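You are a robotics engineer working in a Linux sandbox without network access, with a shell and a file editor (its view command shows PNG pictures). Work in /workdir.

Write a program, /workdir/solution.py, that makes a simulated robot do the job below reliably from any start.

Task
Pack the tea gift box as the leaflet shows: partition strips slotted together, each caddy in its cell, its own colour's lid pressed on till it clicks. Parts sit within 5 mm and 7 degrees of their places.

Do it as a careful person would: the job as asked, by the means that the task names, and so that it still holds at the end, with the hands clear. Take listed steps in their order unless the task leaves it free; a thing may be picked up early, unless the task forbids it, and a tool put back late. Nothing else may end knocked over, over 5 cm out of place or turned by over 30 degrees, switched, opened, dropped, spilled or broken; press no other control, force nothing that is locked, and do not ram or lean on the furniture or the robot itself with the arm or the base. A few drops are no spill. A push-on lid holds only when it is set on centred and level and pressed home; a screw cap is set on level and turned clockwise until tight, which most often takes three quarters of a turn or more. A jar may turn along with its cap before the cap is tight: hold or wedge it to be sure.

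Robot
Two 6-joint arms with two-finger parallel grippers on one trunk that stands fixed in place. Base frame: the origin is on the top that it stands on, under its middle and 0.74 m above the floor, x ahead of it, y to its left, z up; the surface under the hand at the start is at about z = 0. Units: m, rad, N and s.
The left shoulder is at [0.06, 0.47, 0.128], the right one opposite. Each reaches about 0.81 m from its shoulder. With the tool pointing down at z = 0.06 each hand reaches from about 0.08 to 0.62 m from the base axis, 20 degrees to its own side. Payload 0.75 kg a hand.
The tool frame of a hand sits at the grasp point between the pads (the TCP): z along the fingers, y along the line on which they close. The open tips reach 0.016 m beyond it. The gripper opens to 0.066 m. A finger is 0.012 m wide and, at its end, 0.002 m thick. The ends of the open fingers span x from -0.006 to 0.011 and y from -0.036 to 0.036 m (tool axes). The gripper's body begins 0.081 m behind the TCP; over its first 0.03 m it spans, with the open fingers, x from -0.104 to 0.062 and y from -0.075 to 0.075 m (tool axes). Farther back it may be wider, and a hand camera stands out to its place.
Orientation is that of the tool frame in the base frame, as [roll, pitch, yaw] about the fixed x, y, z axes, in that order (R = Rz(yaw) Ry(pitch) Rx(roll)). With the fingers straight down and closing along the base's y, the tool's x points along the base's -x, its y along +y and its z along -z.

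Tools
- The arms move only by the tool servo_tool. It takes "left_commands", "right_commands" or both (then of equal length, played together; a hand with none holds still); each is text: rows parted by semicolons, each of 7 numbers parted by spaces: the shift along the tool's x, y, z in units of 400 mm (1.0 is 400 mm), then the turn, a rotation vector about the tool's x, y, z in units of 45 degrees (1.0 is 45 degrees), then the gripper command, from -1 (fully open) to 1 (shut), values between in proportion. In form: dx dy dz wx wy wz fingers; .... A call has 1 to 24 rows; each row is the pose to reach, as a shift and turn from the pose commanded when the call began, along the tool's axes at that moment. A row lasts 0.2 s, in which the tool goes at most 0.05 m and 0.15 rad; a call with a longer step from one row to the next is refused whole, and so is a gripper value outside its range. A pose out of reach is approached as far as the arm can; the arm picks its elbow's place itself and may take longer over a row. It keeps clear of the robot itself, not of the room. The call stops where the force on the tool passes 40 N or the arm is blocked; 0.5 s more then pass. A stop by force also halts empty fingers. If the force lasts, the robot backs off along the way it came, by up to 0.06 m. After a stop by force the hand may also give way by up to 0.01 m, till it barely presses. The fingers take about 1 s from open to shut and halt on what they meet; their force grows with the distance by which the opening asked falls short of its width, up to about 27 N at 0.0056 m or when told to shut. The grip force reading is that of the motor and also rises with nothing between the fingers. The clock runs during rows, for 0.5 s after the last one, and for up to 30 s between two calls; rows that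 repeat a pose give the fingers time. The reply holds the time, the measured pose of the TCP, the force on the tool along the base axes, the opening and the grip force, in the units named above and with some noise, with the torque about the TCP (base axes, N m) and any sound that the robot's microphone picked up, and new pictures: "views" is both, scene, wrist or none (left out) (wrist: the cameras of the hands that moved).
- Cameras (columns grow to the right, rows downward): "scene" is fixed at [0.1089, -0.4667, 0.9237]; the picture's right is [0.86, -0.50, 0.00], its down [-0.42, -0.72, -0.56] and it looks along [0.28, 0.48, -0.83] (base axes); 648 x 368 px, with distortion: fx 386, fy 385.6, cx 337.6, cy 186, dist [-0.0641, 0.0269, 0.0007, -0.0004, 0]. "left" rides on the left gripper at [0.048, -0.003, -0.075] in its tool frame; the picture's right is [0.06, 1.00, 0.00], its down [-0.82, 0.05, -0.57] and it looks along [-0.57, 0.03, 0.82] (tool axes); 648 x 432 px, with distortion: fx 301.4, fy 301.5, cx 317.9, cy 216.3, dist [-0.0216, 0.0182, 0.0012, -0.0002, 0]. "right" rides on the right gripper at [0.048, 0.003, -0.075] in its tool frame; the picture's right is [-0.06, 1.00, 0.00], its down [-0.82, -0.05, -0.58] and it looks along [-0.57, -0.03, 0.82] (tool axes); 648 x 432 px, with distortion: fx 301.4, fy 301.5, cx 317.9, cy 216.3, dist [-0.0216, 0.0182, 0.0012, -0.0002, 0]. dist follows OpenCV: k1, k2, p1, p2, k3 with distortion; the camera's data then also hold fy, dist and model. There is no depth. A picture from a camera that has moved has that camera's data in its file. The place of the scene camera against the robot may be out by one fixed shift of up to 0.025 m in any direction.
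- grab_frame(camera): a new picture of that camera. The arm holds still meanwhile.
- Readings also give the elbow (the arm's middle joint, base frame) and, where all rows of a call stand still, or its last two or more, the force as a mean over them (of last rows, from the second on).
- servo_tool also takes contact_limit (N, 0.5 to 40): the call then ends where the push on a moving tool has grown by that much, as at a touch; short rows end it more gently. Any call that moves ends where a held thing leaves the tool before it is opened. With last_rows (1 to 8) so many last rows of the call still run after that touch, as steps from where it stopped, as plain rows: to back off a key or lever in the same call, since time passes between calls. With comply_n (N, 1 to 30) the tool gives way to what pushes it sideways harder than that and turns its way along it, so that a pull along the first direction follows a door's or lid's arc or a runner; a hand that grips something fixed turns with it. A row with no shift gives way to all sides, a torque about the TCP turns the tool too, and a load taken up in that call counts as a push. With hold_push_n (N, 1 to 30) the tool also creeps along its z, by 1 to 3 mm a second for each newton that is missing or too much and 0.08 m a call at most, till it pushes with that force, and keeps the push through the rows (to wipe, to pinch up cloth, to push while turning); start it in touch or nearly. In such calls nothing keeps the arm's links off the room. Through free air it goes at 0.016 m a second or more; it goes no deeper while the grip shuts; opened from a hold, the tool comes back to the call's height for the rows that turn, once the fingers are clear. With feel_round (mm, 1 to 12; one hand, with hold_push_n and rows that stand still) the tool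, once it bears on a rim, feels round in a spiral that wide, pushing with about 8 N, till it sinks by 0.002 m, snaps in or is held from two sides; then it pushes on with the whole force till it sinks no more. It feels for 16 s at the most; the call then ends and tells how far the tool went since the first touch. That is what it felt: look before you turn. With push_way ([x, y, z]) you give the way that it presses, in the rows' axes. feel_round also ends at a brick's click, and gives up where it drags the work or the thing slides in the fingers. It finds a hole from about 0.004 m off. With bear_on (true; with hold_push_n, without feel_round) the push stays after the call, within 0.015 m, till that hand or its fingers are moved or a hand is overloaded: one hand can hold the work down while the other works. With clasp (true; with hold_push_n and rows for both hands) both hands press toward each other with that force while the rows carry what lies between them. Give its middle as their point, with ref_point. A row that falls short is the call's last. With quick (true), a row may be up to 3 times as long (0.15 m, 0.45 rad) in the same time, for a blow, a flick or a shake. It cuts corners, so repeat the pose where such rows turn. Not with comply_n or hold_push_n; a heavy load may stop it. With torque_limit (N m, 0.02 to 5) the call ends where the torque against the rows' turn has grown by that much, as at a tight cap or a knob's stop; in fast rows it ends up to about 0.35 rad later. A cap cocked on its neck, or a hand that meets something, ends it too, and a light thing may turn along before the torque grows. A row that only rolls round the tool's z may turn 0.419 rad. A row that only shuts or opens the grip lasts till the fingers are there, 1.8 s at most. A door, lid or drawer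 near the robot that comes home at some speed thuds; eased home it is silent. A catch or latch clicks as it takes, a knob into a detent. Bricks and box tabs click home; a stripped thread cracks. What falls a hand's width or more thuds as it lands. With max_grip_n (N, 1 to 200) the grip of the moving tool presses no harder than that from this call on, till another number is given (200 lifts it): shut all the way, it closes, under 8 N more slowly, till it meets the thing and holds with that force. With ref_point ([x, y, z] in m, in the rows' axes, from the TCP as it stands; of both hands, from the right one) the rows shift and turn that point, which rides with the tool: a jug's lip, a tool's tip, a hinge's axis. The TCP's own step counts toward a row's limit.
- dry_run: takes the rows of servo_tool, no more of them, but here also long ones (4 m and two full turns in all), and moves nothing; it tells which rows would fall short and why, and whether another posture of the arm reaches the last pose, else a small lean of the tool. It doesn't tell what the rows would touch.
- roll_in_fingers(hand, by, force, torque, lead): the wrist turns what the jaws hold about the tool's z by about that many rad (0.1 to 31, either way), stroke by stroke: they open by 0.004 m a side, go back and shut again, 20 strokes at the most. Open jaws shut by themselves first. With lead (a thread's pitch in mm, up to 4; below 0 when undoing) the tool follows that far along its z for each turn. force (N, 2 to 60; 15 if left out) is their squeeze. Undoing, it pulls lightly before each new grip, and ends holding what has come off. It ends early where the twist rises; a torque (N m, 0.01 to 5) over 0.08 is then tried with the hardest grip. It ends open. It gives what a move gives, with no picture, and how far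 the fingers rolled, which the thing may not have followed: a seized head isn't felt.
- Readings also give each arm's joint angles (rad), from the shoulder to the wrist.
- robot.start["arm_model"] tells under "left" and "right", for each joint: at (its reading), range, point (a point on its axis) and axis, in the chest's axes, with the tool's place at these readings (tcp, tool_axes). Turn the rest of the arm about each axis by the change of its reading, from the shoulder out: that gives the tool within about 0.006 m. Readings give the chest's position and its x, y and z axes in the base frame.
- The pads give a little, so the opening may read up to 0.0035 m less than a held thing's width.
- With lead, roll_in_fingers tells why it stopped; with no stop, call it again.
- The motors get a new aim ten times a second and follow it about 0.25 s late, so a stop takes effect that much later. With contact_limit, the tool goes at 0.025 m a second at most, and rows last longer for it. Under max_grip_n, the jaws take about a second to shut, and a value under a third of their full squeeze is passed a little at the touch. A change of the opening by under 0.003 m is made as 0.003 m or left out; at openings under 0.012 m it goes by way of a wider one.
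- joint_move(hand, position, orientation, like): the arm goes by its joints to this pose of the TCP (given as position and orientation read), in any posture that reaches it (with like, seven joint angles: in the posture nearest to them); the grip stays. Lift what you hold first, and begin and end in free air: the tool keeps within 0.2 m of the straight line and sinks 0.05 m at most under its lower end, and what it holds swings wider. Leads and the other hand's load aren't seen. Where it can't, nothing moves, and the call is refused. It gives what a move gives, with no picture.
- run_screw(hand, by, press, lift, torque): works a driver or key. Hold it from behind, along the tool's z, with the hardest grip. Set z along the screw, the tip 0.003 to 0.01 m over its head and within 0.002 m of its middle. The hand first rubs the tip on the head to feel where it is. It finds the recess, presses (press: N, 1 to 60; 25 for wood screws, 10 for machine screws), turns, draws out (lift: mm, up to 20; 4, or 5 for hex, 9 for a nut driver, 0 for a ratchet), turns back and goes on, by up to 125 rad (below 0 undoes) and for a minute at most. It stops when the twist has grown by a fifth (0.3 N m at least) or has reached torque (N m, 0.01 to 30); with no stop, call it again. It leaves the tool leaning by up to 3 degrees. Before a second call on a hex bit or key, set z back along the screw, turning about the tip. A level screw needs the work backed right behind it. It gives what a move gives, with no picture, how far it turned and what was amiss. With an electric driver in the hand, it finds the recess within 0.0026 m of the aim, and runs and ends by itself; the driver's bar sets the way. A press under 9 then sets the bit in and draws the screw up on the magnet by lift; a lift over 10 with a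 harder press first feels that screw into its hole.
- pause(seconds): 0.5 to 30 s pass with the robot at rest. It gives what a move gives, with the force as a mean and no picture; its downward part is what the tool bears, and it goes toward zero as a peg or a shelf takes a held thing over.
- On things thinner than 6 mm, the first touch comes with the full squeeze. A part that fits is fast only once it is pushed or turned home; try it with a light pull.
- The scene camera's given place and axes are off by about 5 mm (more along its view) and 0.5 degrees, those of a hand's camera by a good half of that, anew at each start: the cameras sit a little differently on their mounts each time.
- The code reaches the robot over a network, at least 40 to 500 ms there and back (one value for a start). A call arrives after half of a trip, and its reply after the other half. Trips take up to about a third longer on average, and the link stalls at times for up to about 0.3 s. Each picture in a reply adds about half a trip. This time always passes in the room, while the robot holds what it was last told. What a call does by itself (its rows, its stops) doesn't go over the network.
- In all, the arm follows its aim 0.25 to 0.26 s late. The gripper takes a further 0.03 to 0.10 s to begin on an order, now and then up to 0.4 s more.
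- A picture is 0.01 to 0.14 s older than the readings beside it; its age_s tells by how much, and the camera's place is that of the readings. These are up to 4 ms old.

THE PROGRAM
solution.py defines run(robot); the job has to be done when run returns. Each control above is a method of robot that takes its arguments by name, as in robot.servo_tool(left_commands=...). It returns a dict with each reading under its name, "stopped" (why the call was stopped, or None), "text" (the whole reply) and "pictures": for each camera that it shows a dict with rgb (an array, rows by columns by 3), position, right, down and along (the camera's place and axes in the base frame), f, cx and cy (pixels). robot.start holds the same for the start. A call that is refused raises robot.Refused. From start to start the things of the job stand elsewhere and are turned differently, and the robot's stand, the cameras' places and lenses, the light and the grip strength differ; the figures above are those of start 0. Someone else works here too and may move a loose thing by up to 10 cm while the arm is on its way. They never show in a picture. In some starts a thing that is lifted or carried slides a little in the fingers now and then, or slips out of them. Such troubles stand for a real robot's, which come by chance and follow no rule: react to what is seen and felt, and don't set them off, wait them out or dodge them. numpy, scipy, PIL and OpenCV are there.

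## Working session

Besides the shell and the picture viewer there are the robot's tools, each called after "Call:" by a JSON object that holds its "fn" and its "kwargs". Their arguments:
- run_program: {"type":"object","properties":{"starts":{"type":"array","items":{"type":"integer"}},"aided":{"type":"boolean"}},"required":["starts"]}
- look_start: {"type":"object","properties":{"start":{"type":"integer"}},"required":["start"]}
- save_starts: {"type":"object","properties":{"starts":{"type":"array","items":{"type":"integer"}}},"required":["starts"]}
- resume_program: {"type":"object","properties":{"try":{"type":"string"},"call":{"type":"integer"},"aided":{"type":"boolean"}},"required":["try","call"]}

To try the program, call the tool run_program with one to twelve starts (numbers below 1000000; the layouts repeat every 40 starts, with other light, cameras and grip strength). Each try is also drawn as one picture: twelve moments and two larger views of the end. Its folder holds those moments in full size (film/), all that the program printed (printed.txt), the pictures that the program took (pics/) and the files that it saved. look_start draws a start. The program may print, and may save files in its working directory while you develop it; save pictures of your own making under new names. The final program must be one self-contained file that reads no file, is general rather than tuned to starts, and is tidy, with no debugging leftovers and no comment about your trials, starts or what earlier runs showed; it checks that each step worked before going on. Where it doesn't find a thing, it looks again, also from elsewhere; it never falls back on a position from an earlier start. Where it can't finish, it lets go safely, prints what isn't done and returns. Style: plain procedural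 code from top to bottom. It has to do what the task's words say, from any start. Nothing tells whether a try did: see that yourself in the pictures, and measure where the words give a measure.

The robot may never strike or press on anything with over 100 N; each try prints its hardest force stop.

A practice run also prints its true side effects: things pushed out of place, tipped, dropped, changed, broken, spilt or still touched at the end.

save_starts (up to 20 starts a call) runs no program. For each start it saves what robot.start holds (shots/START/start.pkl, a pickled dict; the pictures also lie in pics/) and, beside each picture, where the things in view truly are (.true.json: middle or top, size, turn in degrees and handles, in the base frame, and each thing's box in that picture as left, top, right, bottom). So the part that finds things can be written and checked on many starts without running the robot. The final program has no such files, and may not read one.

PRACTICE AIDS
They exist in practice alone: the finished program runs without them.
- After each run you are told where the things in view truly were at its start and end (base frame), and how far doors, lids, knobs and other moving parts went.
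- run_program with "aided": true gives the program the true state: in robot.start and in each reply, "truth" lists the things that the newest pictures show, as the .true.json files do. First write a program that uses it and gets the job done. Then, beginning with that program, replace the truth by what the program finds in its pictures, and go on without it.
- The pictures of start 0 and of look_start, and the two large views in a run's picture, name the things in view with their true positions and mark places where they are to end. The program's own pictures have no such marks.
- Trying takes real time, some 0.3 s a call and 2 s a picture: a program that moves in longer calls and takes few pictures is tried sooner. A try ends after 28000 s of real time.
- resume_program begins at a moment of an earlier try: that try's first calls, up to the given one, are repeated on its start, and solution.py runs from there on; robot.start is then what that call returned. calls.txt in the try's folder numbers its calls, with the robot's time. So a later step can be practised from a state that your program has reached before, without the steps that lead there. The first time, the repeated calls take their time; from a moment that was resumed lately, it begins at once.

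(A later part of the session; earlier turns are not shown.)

```bash
cd /workdir/dev; cat s/40_calib.py s/50_move.py
```

```text
# ---------------------------------------------------------------- calibration

def make_view(arm, reply):
    """The hand's picture without distortion, with the joint angles at which it was taken."""
    picture = reply["pictures"][arm.name]
    focal, centre = np.array([picture["f"], picture.get("fy", picture["f"])]), np.array([picture["cx"], picture["cy"]])
    lens = np.array([[focal[0], 0, centre[0]], [0, focal[1], centre[1]], [0, 0, 1]])
    rgb, bent = np.asarray(picture["rgb"], np.uint8), np.asarray(picture.get("dist", np.zeros(5)), float)
    maps = cv2.initUndistortRectifyMap(lens, bent, None, lens, rgb.shape[1::-1], cv2.CV_32FC1)
    rgb = cv2.remap(rgb.astype(np.float32), *maps, cv2.INTER_LINEAR, borderMode=cv2.BORDER_REPLICATE)
    free = cv2.remap(np.pad(np.ones(np.subtract(rgb.shape[:2], 8), np.uint8), 4), *maps, cv2.INTER_NEAREST) > 0
    axes = Rotation.from_matrix(np.transpose([picture["right"], picture["down"], picture["along"]])).as_matrix()
    return Record(image=cv2.GaussianBlur(rgb, (0, 0), 0.6), focal=focal, centre=centre,
                  camera=frame(np.asarray(picture["position"]) - SHOULDER[arm.name], axes), read=read_pose(arm, reply),
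                  opening=reply[arm.name + "_gripper_width"], free=free, time=reply["time"], gains=arm.gains)


def read_pose(arm, reply):
    """The tool pose as the motors tell it, seen from the shoulder."""
    return frame(np.asarray(reply[arm.name + "_position"]) - SHOULDER[arm.name],
                 Rotation.from_euler("xyz", reply[arm.name + "_orientation"]).as_matrix())


def finger_outline(width):
    """The edges of the fingers that the hand's camera sees, in the tool frame."""
    lines = []
    for y in (-width / 2, width / 2):
        lines += [line([0.0075, y, 0.0172], [-0.0004, y, 0.0173], -Z, -BRIGHTER, 0.0007),
                  line([-0.0017, y, 0.0168], [-0.0115, y, -0.0425], X, -BRIGHTER, 0.002),
                  line([0.0115, y, -0.030], [0.0154, y, -0.045], X, -BRIGHTER, 0.002)]
    return np.concatenate(lines)


def find_mount(arm, views):
    """Where the camera really sits, from the edges of the open fingers in its pictures."""
    mounts = np.array([inv(view.read) @ view.camera for view in views])
    arm.nominal_mount = nudged(mounts[0], gap(mounts, mounts[0]).mean(0))
    still = np.median([view.image for view in views], axis=0)
    view = Record(**{**vars(views[0]), "camera": np.eye(4), "image": 100 * np.log(still + 20)})
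    outline = edges_in(inv(arm.nominal_mount), finger_outline(view.opening))

    def fit_from(shift, reaches):
        return align([view], lambda _: outline.copy(), frame(shift), loosely(3 * MM, 0.4 * DEG), reaches)

    # A fit may settle on the fingers' inner edges, so it is begun from many places.
    fits = [fit_from(np.array(shift), (15, 10, 6, 4, 3)) for shift in product(np.arange(-8, 9, 4) * MM, repeat=3)]
    fit = fit_from(max(fits, key=lambda fit: fit.share).pose[:3, 3], (6, 4, 3, 3))
    note("mount", arm.name, fit.share, sum(other.share > fit.share - 0.05 for other in fits))
    if fit.share < 0.6:
        raise Hopeless(f"the {arm.name} camera does not show the fingers")
    arm.mount = arm.nominal_mount @ inv(fit.pose)


def place_view(arm, view):
    """Give a view its pose in the table frame by the arm's errors, and mask the fingers out."""
    if not hasattr(view, "q"):
        view.q = inverse(view.camera @ inv(arm.nominal_mount))
        view.camera = arm.mount
        mask = np.zeros(view.free.shape, np.uint8)
        for side in (-1, 1):
            corners = np.array([[-15, 0, -63], [-1.6, 0, 17.4], [9, 0, 17.5], [9, 3, 17.5], [25, 17, -36],
                                [27, 100, -36], [20, 100, -66]]) * MM + view.opening / 2 * Y
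            cv2.fillPoly(mask, [np.int32(project(view, corners * [1, side, 1])[0])], 1)
        view.free &= cv2.dilate(mask, np.ones((9, 9), np.uint8)) == 0
    view.camera = true_pose(arm.errors, view.q) @ arm.mount


def seen_from(pose, edges_of, eye):
    """The outline of something at a pose, in the frame around it."""
    return edges_in(pose, edges_of((eye - pose[:3, 3]) @ pose[:3, :3]))


def mat_outline(eye):
    return block_outline(MAT_LOW + (MAT_TOP - 1e-4) * Z, MAT_HIGH, eye, -WARMER - 0.5 * BRIGHTER, 0.01)


def box_outline(eye):
    """The outer and inner edges of the box."""
    a, b, rim = BOX
    lines = [block_outline([-a, -b, MAT_TOP], BOX, eye, REDDER)]
    for side in (-1, 1):
        x, y = side * (a - WALL), b - WALL - LINER
        if (x - eye[0]) * side > 0:
            lines.append(line([x, -y, FLOOR], [x, y, FLOOR], Z, REDDER))
        else:
            lines.append(line([x, -y, rim], [x, y, rim], side * X, REDDER))
        for end in (-1, 1):
            y = end * (b - WALL)
            lines.append(line([x, y, LINER_TOP], [side * 0.006, y, LINER_TOP], end * Y, REDDER))
    return np.concatenate(lines)


def grid_lines(eye):
    """The lines printed on the mat, near the eye."""
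    middle = (MAT_LOW + MAT_HIGH) * [0.5, 0.5, 0] + MAT_TOP * Z
    lines = np.concatenate(
        [line(middle + [x, -0.36, 0], middle + [x, 0.36, 0], X, BRIGHTER, 0.0099) for x in np.arange(-7, 8) * 0.02] +
        [line(middle + [-0.14, y, 0], middle + [0.14, y, 0], Y, BRIGHTER, 0.0097) for y in np.arange(-18, 19) * 0.02])
    return lines[norm(lines[:, :3] - eye, axis=1) < 0.36]


def box_walls(box):
    """The walls of the box as solids."""
    a, b, rim = BOX
    half, end = (rim - MAT_TOP) / 2, (WALL + LINER) / 2
    return [wall for side in (-1, 1) for wall in (
        (box @ frame([side * (a - WALL / 2), 0, rim - half]), np.array([WALL / 2, b, half]), False),
        (box @ frame([0, side * (b - end), LINER_TOP - half]), np.array([a, end, half]), False))]


def holder_blocks():
    """The slotted blocks on the mat in which the strips stand."""
    blocks = [(x, 0, 0.05) for x in HOLDERS["long strip"]]
    blocks += [(x, y, 0.005) for x in HOLDERS["short strip"] for y in (-0.036, 0.036)]
    return [(frame([x, y, 0.014]), np.array([0.009, half, 0.006]), False) for x, y, half in blocks]


def find_box(view):
    """The pose of the box by its red rim, anywhere in a view; None if it is not there."""
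    cell = 2 * MM
    x, y = np.meshgrid(np.arange(-130, 131) * cell, np.arange(-150, 151) * cell, indexing="ij")
    pixels, _ = project(view, np.stack([x, y, 0 * x + BOX[2]], -1))
    rgb = sample(view.image, pixels)
    red = np.clip(3 * (rgb[..., 0] - rgb[..., 1]) / (rgb[..., 0] + 20) - 0.5, 0, 1) * lookup(view.free, pixels)
    rim = cv2.GaussianBlur(cv2.dilate(red, np.ones((3, 3))), (0, 0), 1)
    best = (-1, None, None)
    for yaw in np.arange(-20, 21, 2) * DEG:
        local = np.abs(np.stack([x, y, 0 * x], -1)[55:-55, 75:-75] @ about(2, yaw))[..., :2] - BOX[:2]
        border, middle = np.abs(local.max(-1) + WALL / 2) < cell * 0.7, local.max(-1) < -0.025
        score = cv2.filter2D(rim, -1, border / border.sum() - middle / middle.sum(), borderType=cv2.BORDER_CONSTANT)
        at = np.unravel_index(np.argmax(score), score.shape)
        best = max(best, (score[at], yaw, np.array([x[at], y[at], 0])), key=lambda found: found[0])
    score, yaw, middle = best
    return frame(middle, about(2, yaw)) if score > 0.3 else None


def centre_on(arm, box):
    """Shift and turn an arm's shoulder so that a box seen at this pose comes to the origin."""
    arm.errors[0] -= np.arctan2(box[1, 0], box[0, 0])
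    arm.errors[13:16] = (arm.errors[13:16] - box[:3, 3]) @ box[:3, :3]
    arm.first_errors = arm.errors.copy()


def pose_slopes(errors, q):
    """How the tool's pose changes with each of the errors: an array (..., 6, errors)."""
    poses = true_pose(errors + np.r_[np.zeros((1, len(errors))), 1e-5 * np.eye(len(errors))], q[..., None, :])
    return np.swapaxes(gap(poses[..., 1:, :, :], poses[..., :1, :, :]), -1, -2) / 1e-5


def register(arm, view, box, solids):
    """Fix a view's pose by the box and the mat, and learn about the arm's errors from it."""
    place_view(arm, view)
    tool = true_pose(arm.errors, view.q)
    slopes = pose_slopes(arm.errors, view.q)
    spread = slopes @ arm.spread @ slopes.T + np.diag(POSE_SPREAD ** 2)
    doubt = 1200 * np.sqrt(np.trace(spread[:3, :3]) / 0.2 ** 2 + np.trace(spread[3:, 3:])) / 2
    reaches = [reach for reach in (24, 16, 12, 9, 6) if reach < doubt * 1.3] + [4, 3, 2]

    def in_sight(source, eye):
        eye = apply(tool, eye[None])[0]
        outline = source(eye)
        return edges_in(inv(tool), outline[~hidden(solids, eye, outline[:, :3])])

    def edges(eye):
        return np.r_[mat_outline(eye), seen_from(box, box_outline, eye)]

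    # The scene is moved about the tool till it fits the picture; the tool is then off by the opposite move.
    fit = align([view], lambda eye: in_sight(edges, eye), tool, inv(spread), reaches,
                lines_of=lambda eye: in_sight(grid_lines, eye))
    if fit.count < 30 or fit.share < 0.45:
        return False
    view.camera = tool @ inv(fit.pose) @ view.camera
    weight = fit.told - fit.told @ np.linalg.solve(np.diag(POSE_SPREAD ** -2) + fit.told, fit.told)
    arm.sightings[view.time] = view.q, nudged(view.camera @ inv(arm.mount), -fit.rest), weight
    learn_errors(arm)
    return True


def learn_errors(arm):
    """Fit the arm's errors to all poses at which its camera has been seen to be."""
    q, seen, weight = map(np.array, zip(*arm.sightings.values()))
    prior = np.diag(ERROR_SPREAD ** -2)
    for _ in range(2):
        miss, slopes = gap(seen, true_pose(arm.errors, q)), pose_slopes(arm.errors, q)
        step = np.zeros(len(prior))
        for round_ in range(3):
            left = miss - slopes @ step
            trust = 1 / (1 + np.einsum("ni,nij,nj->n", left, weight, left) / 15 * (round_ > 0))
            pulled = np.swapaxes(slopes, 1, 2) @ weight * trust[:, None, None]
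            arm.spread = inv(prior + (pulled @ slopes).sum(0))
            step = arm.spread @ (np.einsum("nij,nj->i", pulled, miss) + prior @ (arm.first_errors - arm.errors))
        arm.errors = arm.errors + step


# ---------------------------------------------------------------- moving

def make_arm(robot, name):
    """All that is kept about an arm.

    errors, spread and sightings are its calibration; bias is what that left unexplained in the last picture.
    aim is the joint angles that it was last sent to, way the direction in which each joint last went.
    held is the part in its fingers, grip that part's pose in the tool frame; snags are grasps that went wrong.
    """
    errors = np.r_[np.zeros(13), SHOULDER[name] - 0.375 * X, np.zeros(6)]
    arm = Record(robot=robot, name=name, side=1 if name == "left" else -1, reply=robot.start, heard="",
                 errors=errors, first_errors=errors.copy(), spread=np.diag(ERROR_SPREAD ** 2), sightings={},
                 bias=np.zeros(6), gains=np.ones(3), way=np.zeros(6), command=None, adrift=True,
                 fingers=-1.0, held=None, grip=None, snags=[])
    arm.aim = inverse(read_pose(arm, arm.reply))
    return arm


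def tool_pose(arm):
    """Where the tool is now, in the table frame."""
    return true_pose(arm.errors, inverse(read_pose(arm, arm.reply)))


def opening(arm):
    return arm.reply[arm.name + "_gripper_width"]


def push(arm):
    """The force with which the tool bears down."""
    return arm.reply[arm.name + "_contact_force"][2]


def droop(q):
    """What a joint's aim needs on top to hold the arm up against gravity."""
    upper, fore = np.sin(q[..., 1:2] + 0.2), np.sin(q[..., 1:2] + q[..., 2:3])
    return -(upper * [0, 15, 0, 0, 0, 0] + fore * [0, 11, 8.5, 0, 0, 0]) * MM


def friction(q):
    """By how much each joint trails its aim; the shoulder's share grows with its load."""
    return FRICTION_LAG + np.sin(q[..., 1:2] + 0.2) * [0, 7 * MM, 0, 0, 0, 0]


def take(arm, reply):
    """Keep a call's readings, and the sounds that came with them."""
    arm.reply = reply
    arm.heard += str(reply.get("heard", ""))


def reset_command(arm):
    """Rows count from the commanded pose, which a stop leaves inexact: command it outright, in free air."""
    if arm.adrift:
        pose = forward(arm.aim + droop(arm.aim))
        take(arm, arm.robot.joint_move(hand=arm.name, position=(pose[:3, 3] + SHOULDER[arm.name]).tolist(),
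                                       orientation=Rotation.from_matrix(pose[:3, :3]).as_euler("xyz").tolist()))
        arm.command, arm.adrift = pose, False


def play(arm, aims, leads, picture=False):
    """Send the joints through these angles, each with its lead on top. Gives False where the arm was stopped."""
    poses = forward(aims + leads + droop(aims))
    for first in range(0, len(poses), 24):
        batch = poses[first:first + 24]
        steps = (gap(batch, arm.command).reshape(-1, 2, 3) @ arm.command[:3, :3]) / [[0.4], [45 * DEG]]
        rows = ";".join(" ".join(f"{value:.6f}" for value in [*step.ravel(), arm.fingers]) for step in steps)
        views = "wrist" if picture and first + 24 >= len(poses) else "none"
        take(arm, arm.robot.servo_tool(**{arm.name + "_commands": rows}, views=views))
        if arm.reply["stopped"] or any("out of reach" in key for key in arm.reply):
            arm.command = read_pose(arm, arm.reply)
            arm.aim, arm.way, arm.adrift = inverse(arm.command), np.zeros(6), True
            note("STOP", arm.reply["stopped"], [key for key in arm.reply if "reach" in key])
            check_load(arm)
            return False
        arm.command, arm.aim = batch[-1], aims[first + len(batch) - 1]
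        check_load(arm)
    return True


def check_load(arm):
    """Fingers that have shut too far have lost their part."""
    if arm.held and opening(arm) < HALF[arm.held.kind][0] * 0.8:
        arm.held.pose, arm.held.last_seen, arm.held = None, tool_pose(arm) @ arm.grip, None
        raise Trouble("it slipped out of the fingers")


def between(arm, start, goal, step):
    """Tool poses from start to goal on a straight line, turning the way that the wrist allows."""
    ends = []
    for pose in (start, goal):
        heading, pitch, roll = Rotation.from_matrix(pose[:3, :3] @ np.diag([-1.0, 1, -1])).as_euler("ZYX")
        waist, *_, twist = joints_for(arm, pose)
        ends.append(np.r_[pose[:3, 3], waist - twist + wrapped(heading - waist + twist), -pitch, roll])
    change = ends[1] - ends[0]
    count = int(max(norm(change[:3]) / step, norm(change[3:]) / min(0.11, 4 * step))) + 1
    path = ends[0] + np.arange(1, count + 1)[:, None] / count * change
    return pointing(path[:, :3], *path[:, 3:].T)


def move(arm, *goals, step=0.03, picture=False):
    """Move the tool through these poses; each joint's aim leads by its friction in the way it is going."""
    poses = [true_pose(arm.errors, arm.aim)]
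    for goal in goals:
        poses.extend(between(arm, poses[-1], goal, step))
    aims = joints_for(arm, np.array(poses[1:] + poses[-1:]))
    ways, mark = [], arm.aim
    for aim in aims:
        going = np.abs(aim - mark) > 1.5 * MM
        arm.way, mark = np.where(going, np.sign(aim - mark), arm.way), np.where(going, aim, mark)
        ways.append(arm.way)
    return play(arm, aims, ways * friction(aims), picture)


def rise(arm, height, step=0.01):
    move(arm, raised(true_pose(arm.errors, arm.aim), height), step=step)


def descend(arm, goal, entry):
    """Lower the tool to a pose in steps, each of which corrects the command by what the last one missed.

    Just over the height at which something may be in the way, the tool lingers till it is well in line.
    Gives how far above the pose it has stayed.
    """
    offset, limits = np.zeros(6), np.array([4 * MM, 4 * MM, 9 * MM, DEG, DEG, DEG])

    def step_to(height):
        free = move(arm, nudged(raised(goal, height), offset), step=0.006)
        miss = gap(raised(goal, height), tool_pose(arm))
        offset[:] = np.clip(offset + np.clip(0.7 * miss, -limits / 3, limits / 3), -limits, limits)
        return miss, free and push(arm) < 11

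    for count, height in enumerate(entry + np.linspace(0.009, 0.004, 8)):
        miss, free = step_to(height)
        if count and ((norm(miss[:2]) < 0.7 * MM and abs(miss[2]) < 2.5 * MM) or not free):
            break
    note("hover", count, miss / [MM, MM, MM, DEG, DEG, DEG], offset / [MM, MM, MM, DEG, DEG, DEG])
    if norm(miss[:2]) > 5 * MM:
        return height - miss[2]
    for height in np.linspace(max(entry - 0.005, 0), 0, int(entry / 0.016) + 2)[int(entry < 0.008):]:
        for _ in range(4):
            miss, free = step_to(height)
            if miss[2] > (-2.5 if height else -1.2) * MM or not free:
                break
        if miss[2] < -3 * MM:
            break
    note("down", gap(goal, tool_pose(arm)) / [MM, MM, MM, DEG, DEG, DEG], push(arm), offset[:3] / MM)
    return height - miss[2]


def spread_fingers(arm, width):
    """Let the fingers go to a width along with the next move. A width of zero grips."""
    arm.fingers = float(np.clip(1 - 2 * width / FULL_OPENING, -1, 1))


def set_fingers(arm, width):
    """Open or shut the fingers with the arm at rest."""
    spread_fingers(arm, width)
    play(arm, np.tile(arm.aim, (3, 1)), arm.way * friction(arm.aim))
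```

```bash
cd /workdir/dev; cat s/60_things.py
```

```text
# ---------------------------------------------------------------- finding the parts

def is_strip(thing):
    return thing.kind.endswith("strip")


def arc(radius, height, angles, contrast):
    """Points of a circle about the z axis; the inside is toward the middle of the thing."""
    out = np.stack([np.cos(angles), np.sin(angles), 0 * angles], -1)
    points = radius * out + np.asarray(height)[..., None] * Z
    return edge_points(points, np.cross(Z, out), -unit(points), contrast)


def graze_angles(radius, eye):
    """The direction of the eye from the z axis, and how far round a cylinder it sees each way."""
    return (np.arctan2(eye[..., 1:2], eye[..., 0:1]),
            np.arccos(np.minimum(radius / np.maximum(norm(eye[..., :2], axis=-1, keepdims=True), MM), 1)))


def rim_outline(radius, height, rounding, eye, contrast, count, near=None):
    """The arc of a cylinder's rounded end that belongs to its silhouette, or else the near one."""
    toward, graze = graze_angles(radius, eye)
    spots, end = (np.arange(count) + 0.5) / count * 2 - 1, np.sign(height)
    near = (eye[..., 2:] - height) * end < 0 if near is None else near
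    outline = arc(radius - rounding, height - end * rounding,
                  np.where(near, toward + graze * spots, toward + np.pi + (np.pi - graze) * spots), contrast)
    out = unit(np.cross(outline[..., 3:6], outline[..., :3] - eye[..., None, :]))
    outline[..., :3] -= rounding * out * np.sign((out * outline[..., 6:9]).sum(-1, keepdims=True))
    return outline


def side_outline(radius, low, high, eye, contrast, count):
    """The two straight sides of a cylinder's silhouette."""
    toward, graze = graze_angles(radius, eye)
    heights = np.linspace(low, high, count + 2)[1:-1]
    sides = np.concatenate([arc(radius, heights, toward + way * graze + 0 * heights, contrast) for way in (-1, 1)], -2)
    sides[..., 3:6] = Z
    return sides


def round_outline(thing, eye, count):
    """The edges of a caddy or a lid for one or many eyes, and which of them each eye can see."""
    radius, _, half = HALF[thing.kind]
    paint = np.array(PAINT[thing.colour], float)
    tint = unit(paint - paint.mean()) if np.ptp(paint) > 30 else ANY
    beside, level = norm(eye[..., :2], axis=-1, keepdims=True) > radius * 1.15, eye[..., 2:]
    if thing.kind == "lid":
        pieces = [(rim_outline(radius, -half, MM, eye, tint, count), beside | (level < -half)),
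                  (side_outline(radius, -half, half, eye, tint, count // 6), beside),
                  (rim_outline(radius, half, MM, eye, tint, count), beside | (level > half))]
        # On its caddy, a lid's lower rim does not show.
        pieces = pieces[int(thing.pose is not None and in_box(thing.pose[:3, 3])):]
    else:
        shoulder, facing = half - NECK_HEIGHT, unit(eye - half * Z)[..., 2:]
        on_neck = tint if tint.any() else unit(paint - NECK_PAINT)
        circle = (np.arange(2 * count) + 0.5) * np.pi / count + 0 * eye[..., :1]
        neck_foot = rim_outline(NECK_RADIUS + MM, shoulder - 0.7 * MM, 0.0, eye, -on_neck, count, near=True)
        pieces = [(rim_outline(radius, -half, 2 * MM, eye, tint, count), beside | (facing < 0)),
                  (side_outline(radius, -half, shoulder, eye, tint, count // 2), beside),
                  (rim_outline(radius, shoulder, 0.0, eye, tint, count, near=True), beside & (level < shoulder + 0.02)),
                  (rim_outline(NECK_RADIUS, half, MM, eye, ANY, count), beside & (facing < 0.25) & (facing > -0.5)),
                  (neck_foot, beside & (facing > 0.5)),
                  (arc(SEAL_RADIUS, half, circle, on_neck), facing > 0.25)]
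    return (np.concatenate([piece for piece, _ in pieces], axis=-2),
            np.concatenate([np.broadcast_to(shown, piece.shape[:-1]) for piece, shown in pieces], axis=-1))


def outline_of(thing, eye):
    if is_strip(thing):
        return block_outline(-HALF[thing.kind], HALF[thing.kind], eye, WARMER, 0.002)
    outline, shown = round_outline(thing, eye, 24)
    return outline[shown]


def solid_of(thing):
    return thing.pose, HALF[thing.kind], not is_strip(thing)


def balance(arm, views):
    """The gains that give the mat its known colour in this hand's pictures."""
    colours = []
    for view in views:
        pixels, _ = project(view, grid_lines(view.camera[:3, 3])[:, :3] + [0.01, 0.01, 0])
        colours.append(lookup(view.image, pixels[lookup(view.free, pixels)]))
    colours = np.concatenate(colours)
    for _ in range(2):
        colours = colours[norm(colours - np.median(colours, axis=0), axis=1) < 40]
    arm.gains[:] = MAT_PAINT / np.median(colours, axis=0)


def likeness(rgb, colour):
    """How well balanced pixels match one of the paints, from 0 to 1."""
    light = rgb.mean(-1)
    chroma = rgb / (light[..., None] + 5)
    chroma -= chroma.mean(-1, keepdims=True)
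    strength = norm(chroma, axis=-1)
    if colour in ("white", "black"):
        shade = (light - 100) / 50 if colour == "white" else (135 - light) / 65
        return np.clip(shade, 0, 1) * np.clip(2 - strength / 0.07, 0, 1)
    paint = np.array(PAINT[colour]) / np.mean(PAINT[colour]) - 1
    angle = np.arccos(np.clip(chroma @ unit(paint) / (strength + 1e-6), -1, 1))
    return np.exp(-(angle / (15 * DEG)) ** 2) * np.clip(4 * strength / norm(paint) - 1.5, 0, 1)


def edge_maps(view):
    """For each of eight directions, where the picture has an edge across it within a few pixels."""
    if not hasattr(view, "edges"):
        soft = cv2.GaussianBlur(view.image, (0, 0), 0.9)
        dx, dy = (cv2.Sobel(soft, -1, *order, scale=0.5) for order in ((1, 0), (0, 1)))
        across = [norm(dx * np.cos(angle) + dy * np.sin(angle), axis=-1) for angle in np.arange(8) * np.pi / 8]
        view.edges = np.stack([cv2.dilate(np.uint8(np.clip((across[k] - 1.5 * across[k - 4] - 6) / 20, 0, 1) * 255),
                                          np.ones((5, 5))) for k in range(8)], -1)
    return view.edges


def edge_at(view, pixels, facing):
    """How much of an edge there is at these pixels, facing these ways (rad)."""
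    edges = edge_maps(view)
    row, column = np.moveaxis(np.clip(pixels[..., ::-1] + 0.5, 0, np.subtract(edges.shape[:2], 1)).astype(int), -1, 0)
    return edges[row, column, np.round(facing * 8 / np.pi).astype(int) % 8] / 255


def in_view(view, points):
    """The pixels and depths of points, and which of them are in the picture and near enough to judge."""
    pixels, depth = project(view, points)
    near = norm(points - view.camera[:3, 3], axis=-1) < 0.5
    return pixels, depth, lookup(view.free, pixels) & (depth > 0.02) & near


def paint_match(thing, poses, views, solids):
    """The mean likeness of the pixels on a thing at each of these poses, and how much of it is in sight."""
    radius, _, half = HALF[thing.kind]
    inside = np.array([[0.4, 0, 0.5], [-0.4, 0, 0.5], [0, 0.4, 0.5], [0, -0.4, 0.5]]) if thing.kind == "lid" \
        else np.array([[0, 0, -0.7], [0, 0, -0.2], [0, 0, 0.3], [0, 0, 0.95]])
    points = apply(poses, inside * [radius, radius, half])
    total, count = np.zeros(len(poses)), np.zeros(len(poses))
    for view in views:
        pixels, _, shown = in_view(view, points)
        shown[shown] = ~hidden(solids, view.camera[:3, 3], points[shown])
        match = np.zeros(shown.shape)
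        match[shown] = likeness(lookup(view.image, pixels[shown]) * view.gains, thing.colour)
        total, count = total + match.sum(1), count + shown.sum(1)
    return total / (count + 0.5), count / len(inside)


def edge_match(thing, poses, views):
    """The share of a round thing's outline that lies near fitting edges, at each of these poses."""
    total, count = np.zeros(len(poses)), np.zeros(len(poses))
    for view in views:
        near = in_view(view, poses[:, :3, 3])[2]
        turn, place = poses[near, :3, :3], poses[near, :3, 3]
        outline, shown = round_outline(thing, np.einsum("ni,nij->nj", view.camera[:3, 3] - place, turn), 6)
        pixels, _ = project(view, apply(poses[near], outline[..., :3]))
        along = project(view, apply(poses[near], outline[..., :3] + 1e-4 * outline[..., 3:6]))[0] - pixels
        shown = shown & lookup(view.free, pixels)
        total[near] += (edge_at(view, pixels, np.arctan2(along[..., 0], -along[..., 1])) * shown).sum(1)
        count[near] += shown.sum(1)
    return total / (count + 5)


def promise(kind, spots, colours, views):
    """For each colour, how much each spot looks like a thing of this kind: its paint between two edges."""
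    radius, _, half = HALF[kind]
    middles = spots + (ground(spots) + min(radius, half))[:, None] * Z
    angles = np.arange(16) * np.pi / 8
    ring = np.stack([np.cos(angles), np.sin(angles), 0 * angles], -1)
    width, paint, count = np.zeros(len(spots)), np.zeros((len(colours), len(spots))), np.full(len(spots), 0.5)
    for view in views:
        pixels, _, shown = in_view(view, middles)
        ray = unit(middles[shown] - view.camera[:3, 3])[:, None]
        across = ring @ view.camera[:3, :3].T
        rim = middles[shown, None] + radius * unit(across - ray * (across * ray).sum(-1, keepdims=True))
        edges = edge_at(view, project(view, rim)[0], angles)
        width[shown] += np.minimum(edges[:, :8], edges[:, 8:]).max(1)
        rgb = lookup(view.image, pixels[shown]) * view.gains
        paint[:, shown] += [likeness(rgb, colour) for colour in colours]
        count += shown
    return (0.15 + width / count) * paint / count


def off_mat(places):
    """The signed distance from the mat's border, and the way outward."""
    middle = (MAT_LOW + MAT_HIGH)[:2] / 2
    beyond = np.abs(places[..., :2] - middle) - (MAT_HIGH[:2] - middle)
    outward = np.sign(places[..., :2] - middle) * (beyond == beyond.max(-1, keepdims=True))
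    return beyond.max(-1), outward


def in_box(places):
    return np.all(np.abs(places[..., :2]) < BOX[:2], axis=-1)


def ground(places):
    """The height of what a thing rests on at these places."""
    return np.select([in_box(places), off_mat(places)[0] < 0], [FLOOR, MAT_TOP], 0.0)


def with_axis(places, heading, tilt):
    """Poses whose z axis tilts from the vertical toward a heading."""
    return frame(places, about(2, heading) @ about(1, tilt))


def resting_poses(kind, spots):
    """The ways in which a round thing may rest at these spots: level, astride the mat's border, or lying."""
    radius, _, half = HALF[kind]
    beyond, outward = off_mat(spots)
    border = np.abs(beyond - 0.01) < 0.018
    downhill = np.arctan2(outward[border, 1], outward[border, 0])
    poses = [frame(spots + (ground(spots) + half)[:, None] * Z),
             with_axis(spots[border] + (half + 0.0045) * Z, downhill, 14 * DEG)]
    if kind == "caddy":
        poses += [with_axis(spots + (ground(spots) + radius)[:, None] * Z, heading, 90 * DEG)
                  for heading in np.arange(24) * 15 * DEG]
    return np.concatenate(poses)


def find_cut_face(thing, pose, view):
    """Shift a strip sideways to where a view shows its mottled top edge; the score tells how well that stands out."""
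    _, length, height = HALF[thing.kind]
    across, along = np.meshgrid(np.arange(-9, 9.1, 0.5) * MM, np.arange(-length, length, MM), indexing="ij")
    pixels, _, shown = in_view(view, apply(pose, np.stack([across, along, 0 * across + height], -1)))
    light = np.log(sample(view.image, pixels).mean(-1)[:, shown.all(0)] + 10)
    changes = np.c_[np.abs(light[:, 4:] - light[:, :-4]), np.zeros((len(light), 9))]
    mottle = np.convolve(np.median(changes, axis=1), np.full(7, 1 / 7), "same")
    return Record(pose=pose @ frame(across[np.argmax(mottle), 0] * X), share=0.0, count=0,
                  score=0.85 - (np.percentile(mottle, 30) + 0.01) / (mottle.max() + 0.01))


def mottle_along(thing, poses, view):
    """The pattern along a strip's top edge at each of these poses; zero where one of them leaves the picture."""
    _, length, height = HALF[thing.kind]
    along = np.arange(-length - 0.008, length + 0.008, MM)
    pixels, depth = project(view, apply(poses, np.stack([0 * along, along, 0 * along + height], -1)))
    shown = np.all((pixels > 4) & (pixels < np.subtract(view.free.shape[::-1], 4)), axis=-1) & (depth > 0.02)
    light = np.log(sample(view.image, pixels).mean(-1) + 10)
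    return np.clip(cv2.GaussianBlur(light, (9, 1), 1) - cv2.GaussianBlur(light, (33, 1), 4), -0.15, 0.15) * shown.all(0)


def find_droop(thing, grip, view):
    """A held strip may sink and droop about the pads: its pose in the tool frame, by the pattern it had at rest."""
    dip, slide = np.reshape(np.meshgrid(np.arange(-3, 14, 0.25), np.arange(-1, 1.1, 0.5) * MM), (2, -1, 1))
    pivots = PAD + slide * grip[:3, 1] - 0.3 * MM * np.maximum(dip, 0) * grip[:3, 2]
    grips = frame(pivots, about(1, np.sign(PAD[0] - grip[0, 3]) * dip[:, 0] * DEG)) @ frame(-PAD) @ grip
    now = mottle_along(thing, grips, view) * (thing.mottle != 0)
    match = unit(now) @ unit(thing.mottle * (now[0] != 0))
    best = np.argmax(match)
    note("droop", dip[best, 0], slide[best, 0] / MM, match[best])
    return grips[best] if match[best] > 0.45 and dip[best, 0] > 2 else grip


def measure_strip(thing, pose, views, solids):
    """Find a standing strip near a pose; in its holder, views from the side also tell where its ends are."""
    if not in_box(pose[:3, 3]):
        prior = loosely([MM, 4 * MM, 0.2 * MM], [0.1 * DEG, 0.5 * DEG, 0.5 * DEG])
        pose = align(views, partial(outline_of, thing), pose, prior, (12, 9, 6, 4, 3, 2), solids).pose
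    return Record(pose=pose, score=max(find_cut_face(thing, pose, view).score for view in views))


def near_to(pose, views):
    return [view for view in views if norm(view.camera[:3, 3] - pose[:3, 3]) < 0.5]


def levelled(thing, pose):
    """The nearest pose in which a round thing stands or lies level; outside the box it rests on the ground."""
    radius, _, half = HALF[thing.kind]
    standing, axis, place = abs(pose[2, 2]) > 0.7, pose[:3, 2], pose[:3, 3]
    sink = 0.0 if in_box(place) else ground(place) + (half if standing else radius) - place[2]
    return nudged(pose, np.r_[sink * Z, np.cross(axis, unit(axis * (Z if standing else X + Y)))])


def refine(thing, pose, views, solids, reaches=(6, 4, 3, 2)):
    """Fit a resting caddy's or lid's pose to the views; the score tells how well outline and paint agree."""
    views, astride = near_to(pose, views), -0.002 < off_mat(pose[:3, 3])[0] < 0.038
    prior = loosely([0.01, 0.01, 0.003 if astride else 0.0005], [0.12 if astride else 0.01] * 2 + [0.2])
    fit = align(views, partial(outline_of, thing), pose if astride else levelled(thing, pose), prior, reaches, solids)
    paint = paint_match(thing, fit.pose[None], views, solids)[0][0]
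    fit.score = fit.share * fit.count / (fit.count + 15) * min(1, 0.2 + 1.3 * paint)
    return fit


def neck_match(pose, views, solids):
    """How sharply the views show the edges of a caddy's neck and seal where this pose has them, from 0 to 1."""
    half = HALF["caddy"][2]

    def neck(eye):
        seal = arc(SEAL_RADIUS, half, np.arange(20 * (unit(eye - half * Z)[2] > 0.25)) * np.pi / 10, ANY)
        return np.r_[side_outline(NECK_RADIUS, half - NECK_HEIGHT, half, eye, ANY, 5),
                     rim_outline(NECK_RADIUS, half, MM, eye, ANY, 20), seal]

    body = pose @ frame(-NECK_HEIGHT / 2 * Z), HALF["caddy"] - NECK_HEIGHT / 2 * Z - MM, True
    sharpness = [np.zeros(10)]
    for view in near_to(pose, views):
        outline = seen_from(pose, neck, view.camera[:3, 3])
        *_, miss, strength = find_edges(view, outline[~hidden(solids + [body], view.camera[:3, 3], outline[:, :3])], 2)
        sharpness.append(np.minimum(strength / 25, 1) * (np.abs(miss) < 1.2))
    return np.concatenate(sharpness).mean()


def refine_either_way(thing, pose, views, solids, reaches=(6, 4, 3, 2)):
    """As refine, but a caddy may have its neck at the other end; one that shows no neck scores less."""
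    def reversed_fit(start, shift):
        return refine(thing, start @ frame(-shift * Z, about(0, np.pi)), views, solids, reaches)

    fit = refine(thing, pose, views, solids, reaches)
    if thing.kind == "lid":
        return fit
    fit = max(fit, reversed_fit(pose, 0.0), key=lambda fit: fit.score + 0.04 * fit.pose[2, 2])
    # The painted body of a lying caddy looks the same either way round, with its shadow for a neck.
    fits = [fit] + ([reversed_fit(fit.pose, NECK_HEIGHT)] if abs(pose[2, 2]) < 0.5 else [])
    necks = [neck_match(other.pose, views, solids) * (other.score >= 0.7 * fit.score) for other in fits]
    fit = fits[np.argmax(necks)]
    fit.score *= np.interp(max(necks), [0, 0.4, 1], [0.4, 1, 1.4])
    return fit


def candidates(thing, spots, views, solids):
    """The few best fits of a round thing at these spots."""
    poses = resting_poses(thing.kind, spots)
    scores = edge_match(thing, poses, views) * (0.3 + paint_match(thing, poses, views, [])[0])
    fits, enough = [], 0.6 * scores.max(initial=0)
    while len(fits) < 4 and scores.max(initial=0) > enough:
        best = poses[np.argmax(scores)]
        fits.append(refine_either_way(thing, best, views, solids))
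        alike = (norm(poses[:, :3, 3] - best[:3, 3], axis=1) < 0.025) & (np.abs(poses[:, :3, 2] @ best[:3, 2]) > 0.7)
        scores[alike] = 0
    return fits


def locate(things, views, solids):
    """Search the table for these caddies and lids. The best fits take their places first; the rest get None."""
    x, y = np.meshgrid(np.arange(-0.40, TABLE_BACK, 0.004), np.arange(-0.52, 0.52, 0.004))
    spots = np.stack([x, y, 0 * x], -1).reshape(-1, 3)
    spots = spots[distance_to(solids, spots + 0.02 * Z) > 0.015]
    fits = []
    for kind in sorted({thing.kind for thing in things}):
        group = [thing for thing in things if thing.kind == kind]
        for thing, scores in zip(group, promise(kind, spots, [thing.colour for thing in group], views)):
            best = np.argsort(-scores)[:600 if thing.colour in ("white", "black") else 120]
            fits += [(fit, thing) for fit in candidates(thing, spots[best[scores[best] > 0.02]], views, solids)]
            thing.pose = None
    taken = []
    for fit, thing in sorted(fits, key=lambda pair: -pair[0].score):
        if thing.pose is None and fit.score > 0.4 and distance_to(taken, np.r_[fit.pose[:2, 3], 0.012]) > 0.012:
            thing.pose, thing.score = fit.pose, fit.score
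            taken.append(solid_of(thing))


def read_leaflet(views):
    """The colours in the leaflet's view from above (back row first, left to right), and the leaflet as a solid."""
    face = frame(LEAFLET_FOOT * X, about(1, np.arctan(LEAFLET_SLOPE)))
    up, left = np.meshgrid(np.arange(0.0, 0.12, 0.002), np.arange(-0.36, 0.16, 0.002), indexing="ij")
    points = apply(face, np.stack([0 * up, left, up], -1))
    paint, count = np.zeros(up.shape + (len(PAINT),)), np.full(up.shape + (1,), 0.1)
    for view in views:
        pixels, _, shown = in_view(view, points)
        paint[shown] += np.transpose([likeness(lookup(view.image, pixels[shown]) * view.gains, name) for name in PAINT])
        count[shown] += 1
    paint = cv2.GaussianBlur(paint / count, (0, 0), 3)
    cells = np.round(np.array(list(product((1, 0), (3, 2, 1, 0)))) * PLAN_PITCH / 0.002).astype(int)
    discs = np.stack([np.roll(paint, -cell, (0, 1)) for cell in cells], 2)[:-cells[0, 0], :-cells[0, 1]]
    at = np.unravel_index(np.argmax(discs.max(2).sum(-1)), discs.shape[:2])
    cell, colour = linear_sum_assignment(-discs[at])
    middle = left[at] + 1.5 * PLAN_PITCH - PLAN_OFFSET
    half = np.array([0.12, LEAFLET_SIZE[0] / 2, LEAFLET_SIZE[1] / 2])
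    return ([list(PAINT)[k] for k in colour], discs[at][cell, colour].min(),
            (face @ frame([half[0], middle, half[2]]), half, False))
```

```bash
cd /workdir/dev; cat s/70_plan.py s/90_main.py
```

```text
# ---------------------------------------------------------------- planning

def stand_pose(arm, stand):
    """The tool pose for one of the stands."""
    x, y, z, heading, lean = stand
    place = np.array([x, arm.side * y, z]) - SHOULDER[arm.name] + arm.errors[13:16]
    return pointing(place, arm.side * heading * DEG, lean * DEG)


def known_solids(world, *without):
    """All that may hide something or be in the way, but for the table and the mat."""
    things = [thing for thing in world.things if not any(thing is other for other in without)]
    return world.fixed + box_walls(world.box) + [solid_of(thing) for thing in things if thing.pose is not None]


def part(world, kind, colour):
    return next(thing for thing in world.things if (thing.kind, thing.colour) == (kind, colour))


def loose_parts(world):
    return [thing for thing in world.things if thing.pose is not None and not thing.done and not is_strip(thing)]


def hiders(world, thing):
    """What may hide a part; a lid is not hidden by the caddy that it covers."""
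    return known_solids(world, thing, part(world, "caddy", thing.colour) if thing.kind == "lid" else None)


def hand_points(width):
    """Points on the outside of the fingers, of the gripper's body and of its camera."""
    stations = np.array([0, 6, 13, 21, 30, 40, 51, 63, 80]) * MM
    back, across, outer, side = np.meshgrid(stations, [-1, 0, 1], [0, 1], [-1, 1])
    taper = np.minimum(back, 0.063)
    fingers = np.stack([PAD[0] + across * (0.0052 + (0.17 + 0.17 * outer) * taper),
                        side * (width / 2 + outer * (0.0025 + 0.42 * taper)), TIP - back], -1)
    body = np.stack(np.meshgrid(np.linspace(-0.106, 0.064, 7), np.linspace(-0.077, 0.077, 6), [-0.078, -0.14]), -1)
    return np.r_[fingers.reshape(-1, 3), body.reshape(-1, 3), [[0.067, y, -0.062] for y in (-0.022, 0, 0.022)]]


def part_points(thing):
    """Points on the rims of a part, in its own frame."""
    a, b, c = HALF[thing.kind]
    if is_strip(thing):
        return np.stack(np.meshgrid([-a, a], np.linspace(-b, b, 9), [-c, c]), -1).reshape(-1, 3)
    return np.concatenate([arc(a, height, np.arange(12) * np.pi / 6, ANY)[:, :3] for height in (-c, c)])


def clearance(poses, points, obstacles):
    """How far points that ride with the poses stay from the obstacles, the mat and the table (up to 30 mm)."""
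    points = apply(poses, points)
    nearest = np.minimum(points[..., 2] - np.where(off_mat(points)[0] < 0.003, MAT_TOP, 0), 0.03)
    for pose, half, is_round in obstacles:
        reach = np.abs(pose[:3, :3]) @ half + 0.03
        near = np.all(np.abs(points - pose[:3, 3]) < reach, axis=-1)
        nearest[near] = np.minimum(nearest[near], distance_to([(pose, half, is_round)], points[near]))
    return nearest.min(-1)


def grasps_of(thing):
    """Tool poses in a part's frame, by way of holding and by heading; the part looks the same from each heading."""
    lean, ahead, above = np.transpose(GRASPS[thing.kind])
    ways = pointing(np.c_[ahead, 0 * ahead, above] * MM, 0.0, lean * DEG) @ frame(-PAD)
    headings = np.array([-90, 90]) if is_strip(thing) else np.arange(24) * 15
    return frame(turn=about(2, headings * DEG)) @ ways[:, None]


def headroom(thing, pose):
    """How far a part at this pose has to rise to be carried over the others."""
    return max(CARRY_HEIGHT - apply(pose, part_points(thing))[:, 2].min(), 0.025)


def viewpoint(tool, lift):
    """A tool pose raised, and drawn back as far as it leans, so that its camera still sees what it points at."""
    return shifted(tool, lift * (Z + np.maximum(-tool[..., 2, :1], 0) * unit(tool[..., :3, 0] * [1, 1, 0])))


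def grasp_costs(arm, thing, pose, obstacles, needed):
    """How awkward each grasp of a part at this pose is for an arm; inf where it leaves less room than is needed."""
    tools = pose @ grasps_of(thing)
    tilt, roll = np.arccos(np.clip(-tools[..., 2, 2], -1, 1)), np.arcsin(np.abs(tools[..., 2, 1]).clip(0, 1))
    cost = (tilt / 0.6) ** 2 + (roll / 0.15) ** 2 + (norm((tools - pose)[..., :2, 3], axis=-1) / 0.03) ** 2
    for snag in arm.snags:
        cost += 6 * np.exp(-norm(gap(snag, tools) / np.repeat([0.03, 0.4], 3), axis=-1) ** 2)
    possible = (tilt < (32 if in_box(pose[:3, 3]) else 72) * DEG) & (roll < 32 * DEG)
    stops = np.stack([tools, viewpoint(tools, VIEW_HEIGHT), raised(tools, headroom(thing, pose))])
    possible[possible] = in_reach(arm, stops[:, possible]).all(0)
    q = joints_for(arm, stops[:, possible])
    strain = 10 * np.maximum(0.75 - q[..., 2], 0) ** 2 + 10 * np.maximum(0.6 - q[..., 4], 0) ** 2 \
        + (q[..., 3] / 2.5) ** 2 + (q[..., 5] / 2.8) ** 4 + 25 * np.maximum(1 - body_room(q) / 0.03, 0) ** 2
    room = clearance(raised(stops[:2, possible], 3 * MM), hand_points(SPREAD_FINGERS[thing.kind]), obstacles).min(0)
    cost[possible] += np.where(room > needed, strain.max(0) + 12 * np.maximum(1 - room / 0.008, 0) ** 2, np.inf)
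    return np.where(possible, cost, np.inf)


def stages_for(world, thing):
    """Free places where a part can be set down to be taken anew; a lying caddy may also be laid there."""
    x, y = np.meshgrid(np.arange(-0.25, 0.1, 0.05), np.arange(-0.35, 0.36, 0.05))
    spots = np.stack([x, y, 0 * x], -1).reshape(-1, 3)
    obstacles = known_solids(world, thing)
    spots = spots[(distance_to(obstacles, spots + 0.01 * Z) > 0.042) & (np.abs(off_mat(spots)[0]) > 0.028)]
    radius, _, half = HALF[thing.kind]
    stages = [frame(spots + (ground(spots) + half)[:, None] * Z)]
    if thing.pose[2, 2] < 0.5 and thing.kind == "caddy":
        room = np.minimum(distance_to(obstacles, spots), np.abs(off_mat(spots)[0]) + 0.04)
        roomy = spots[np.argsort(norm(spots - thing.pose[:3, 3], axis=1) - 3 * room)[:5]]
        stages += [with_axis(roomy + (ground(roomy) + radius)[:, None] * Z, heading, 90 * DEG)
                   for heading in np.arange(8) * 45 * DEG]
    return np.concatenate(stages)


def plan_move(world, thing, goal, needed=2 * MM):
    """The first move on a part's easiest way to the goal: the arm, its grasp and the part's next pose; or None."""
    obstacles, grasps = known_solids(world, thing), grasps_of(thing)

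    def costs_at(poses):
        return np.array([[grasp_costs(arm, thing, pose, obstacles, needed) for arm in world.arms] for pose in poses])

    poses = np.array([thing.pose, goal])
    costs = costs_at(poses)
    for _ in range(24 * np.isfinite(costs[0]).any()):
        if len(poses) == 2 and costs.min(-1).sum(0).min() > 8 and not is_strip(thing):
            stages = stages_for(world, thing)
            poses, costs = np.r_[poses, stages], np.r_[costs, costs_at(stages)]
        easiest = costs.min(-1).reshape(len(poses), -1)
        distance = norm(poses[:, None, :3, 3] - poses[None, :, :3, 3], axis=-1)
        exposed = np.clip(1 + off_mat(poses[:, :3, 3])[0] / 0.08, 0, 1.5)     # a caddy may roll off the mat there
        moves = easiest[:, None] + easiest[None] + 5 + (5 * distance + 3 * exposed)[..., None]
        onward = np.where(np.arange(len(poses)) == 1, 0, np.inf)
        for _ in range(3):
            onward = np.minimum(onward, (moves.min(-1) + onward).min(1))
        total = moves[0] + onward[:, None]
        if not np.isfinite(total.min()):
            break
        stop, hand, way = np.unravel_index(np.argmin(total), costs.shape[:3])
        arm, (first, last) = world.arms[hand], np.argmin(costs[[0, stop], hand, way], axis=-1)
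        grasp, leaving = grasps[way, first], poses[stop] @ grasps[way, last]
        lifted = raised(thing.pose @ grasp, headroom(thing, thing.pose))
        if not plan_route(world, arm, stand_pose(arm, REST_STAND), viewpoint(thing.pose @ grasp, VIEW_HEIGHT)):
            costs[0, hand, way, first] = np.inf
        elif not plan_route(world, arm, lifted, raised(leaving, headroom(thing, poses[stop])), thing, inv(grasp)):
            costs[stop, hand, way, last] = np.inf
            costs[0, hand, way] += 1
        else:
            return Record(thing=thing, arm=arm, grasp=grasp, stop=leaving @ inv(grasp))
    return None


def plan_clearing(world, thing):
    """A move that takes the nearest loose neighbour out of a part's way; or None."""
    def distance(pose, other):
        return norm((pose - other)[:2, 3])

    for other in sorted(loose_parts(world), key=lambda other: distance(other.pose, thing.pose)):
        if other is not thing and distance(other.pose, thing.pose) < 0.1:
            stages, obstacles = stages_for(world, other), known_solids(world, other)
            stages = [stage for stage in stages if stage[2, 2] > 0.5 and distance(stage, thing.pose) > 0.12]
            stages.sort(key=lambda stage: distance(stage, other.pose) - 2 * distance_to(obstacles, stage[:3, 3]))
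            for stage in stages[:3]:
                plan = plan_move(world, other, stage)
                if plan:
                    return plan
    return None


def routes_between(arm, start, goal):
    """Ways from one tool pose to another, as lists of poses: straight, higher up, drawn back, or joint by joint."""
    yield [goal]
    top = max(start[2, 3], goal[2, 3])
    lifted = [[raised(pose, top + lift - pose[2, 3]) for pose in (start, goal)] for lift in (0, 0.03, 0.06, 0.12)]
    for ends in lifted[:3]:
        yield ends + [goal]
    straight = between(arm, start, goal, 0.01)
    for lift in (0, 0.04):
        for back in (0.05, 0.1, 0.2, -0.05):
            yield [shifted(straight[len(straight) // 2], np.array([-back, 0, lift])), goal]
    for ends in [[start, goal]] + lifted:
        yield list(true_pose(arm.errors, np.linspace(*joints_for(arm, np.array(ends)), 12))) + [goal]


def plan_route(world, arm, start, goal, load=None, grip=None):
    """Poses that lead the hand and its load to a goal, in reach and as clear of everything as may be."""
    points = hand_points(2 * HALF[load.kind][0] if load else FULL_OPENING)
    if load:
        points = np.r_[points, apply(grip, part_points(load))]
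    best = (-0.008, None)
    for route in routes_between(arm, start, goal):
        poses = np.concatenate([start[None]] + [between(arm, a, b, 0.012) for a, b in zip([start] + route, route)])
        q = joints_for(arm, poses)
        if in_reach(arm, poses[3:]).all() and np.abs(np.diff(q, axis=0)).max() < 0.2:
            room = np.minimum(clearance(poses, points, known_solids(world, load)), body_room(q) - 0.01)
            gain = 0.0005 * np.arange(len(room))
            margin = (room - np.minimum(0.015, np.minimum(room[0] + gain, room[-1] + gain[::-1]))).min()
            best = max(best, (margin, route), key=lambda found: found[0])
            if margin > -MM:
                break
    return best[1]


# ---------------------------------------------------------------- the job

def make_world(robot):
    """The arms and the parts. A part's pose is None as long as it has to be searched for."""
    strips = [(kind, "card", frame([x, 0, MAT_TOP + HALF[kind][2]])) for kind in HOLDERS for x in HOLDERS[kind]]
    rounds = [(kind, colour, None) for kind in ("caddy", "lid") for colour in PAINT]
    things = [Record(kind=kind, colour=colour, pose=pose, last_seen=np.eye(4), searches=0, clicked=False, done=False)
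              for kind, colour, pose in strips + rounds]
    arms = [make_arm(robot, name) for name in SHOULDER]
    wall = frame((TABLE_BACK + 0.1) * X), np.array([0.1, 1.0, 1.0]), False
    return Record(arms=arms, things=things, fixed=holder_blocks() + [wall], box=np.eye(4))


def steps_of(world):
    """The parts in the order of the leaflet's steps; each is given its place in the box."""
    height = FLOOR + HALF["long strip"][2]
    places = [frame(height * Z)] + [frame([0, y * PITCH, height], about(2, 90 * DEG)) for y in (0, 1, -1)]
    steps = [thing for thing in world.things if is_strip(thing)]
    for x, colours in ((PITCH / 2, world.layout[:4]), (-PITCH / 2, world.layout[4:])):
        for kind, above in (("caddy", 0), ("lid", LID_SEAT)):
            steps += [part(world, kind, colour) for colour in colours]
            places += [frame([x, (1.5 - k) * PITCH, FLOOR + HALF["caddy"][2] + above]) for k in range(4)]
    for thing, place in zip(steps, places):
        thing.place = place
    return steps


def can_begin(thing, earlier):
    """A step needs all strips before it, and a lid needs its caddy."""
    return all(other.done for other in earlier if is_strip(other) or other.colour == thing.colour)


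def withdraw(world):
    """Put down whatever is held and park both hands."""
    for arm in world.arms:
        try:
            clear_hands(world)
            go(world, arm, stand_pose(arm, REST_STAND))
        except (Trouble, arm.robot.Refused) as trouble:
            print(f"The {arm.name} hand could not be parked: {trouble}")
            if arm.held:
                descend(arm, raised(tool_pose(arm), -tool_pose(arm)[2, 3]), 0.0)
                let_go(arm, None)


def run(robot):
    world = make_world(robot)
    try:
        survey(world)
        steps = steps_of(world)
        for count, thing in enumerate(steps):
            if can_begin(thing, steps[:count]):
                bring(world, thing)
    except (Trouble, Hopeless, robot.Refused) as trouble:
        print(f"Cannot go on: {trouble}")
    withdraw(world)
    undone = [f"{thing.colour} {thing.kind}" for thing in world.things if not thing.done]
    print("Not done: " + ", ".join(undone) if undone else "The box is packed.")
```

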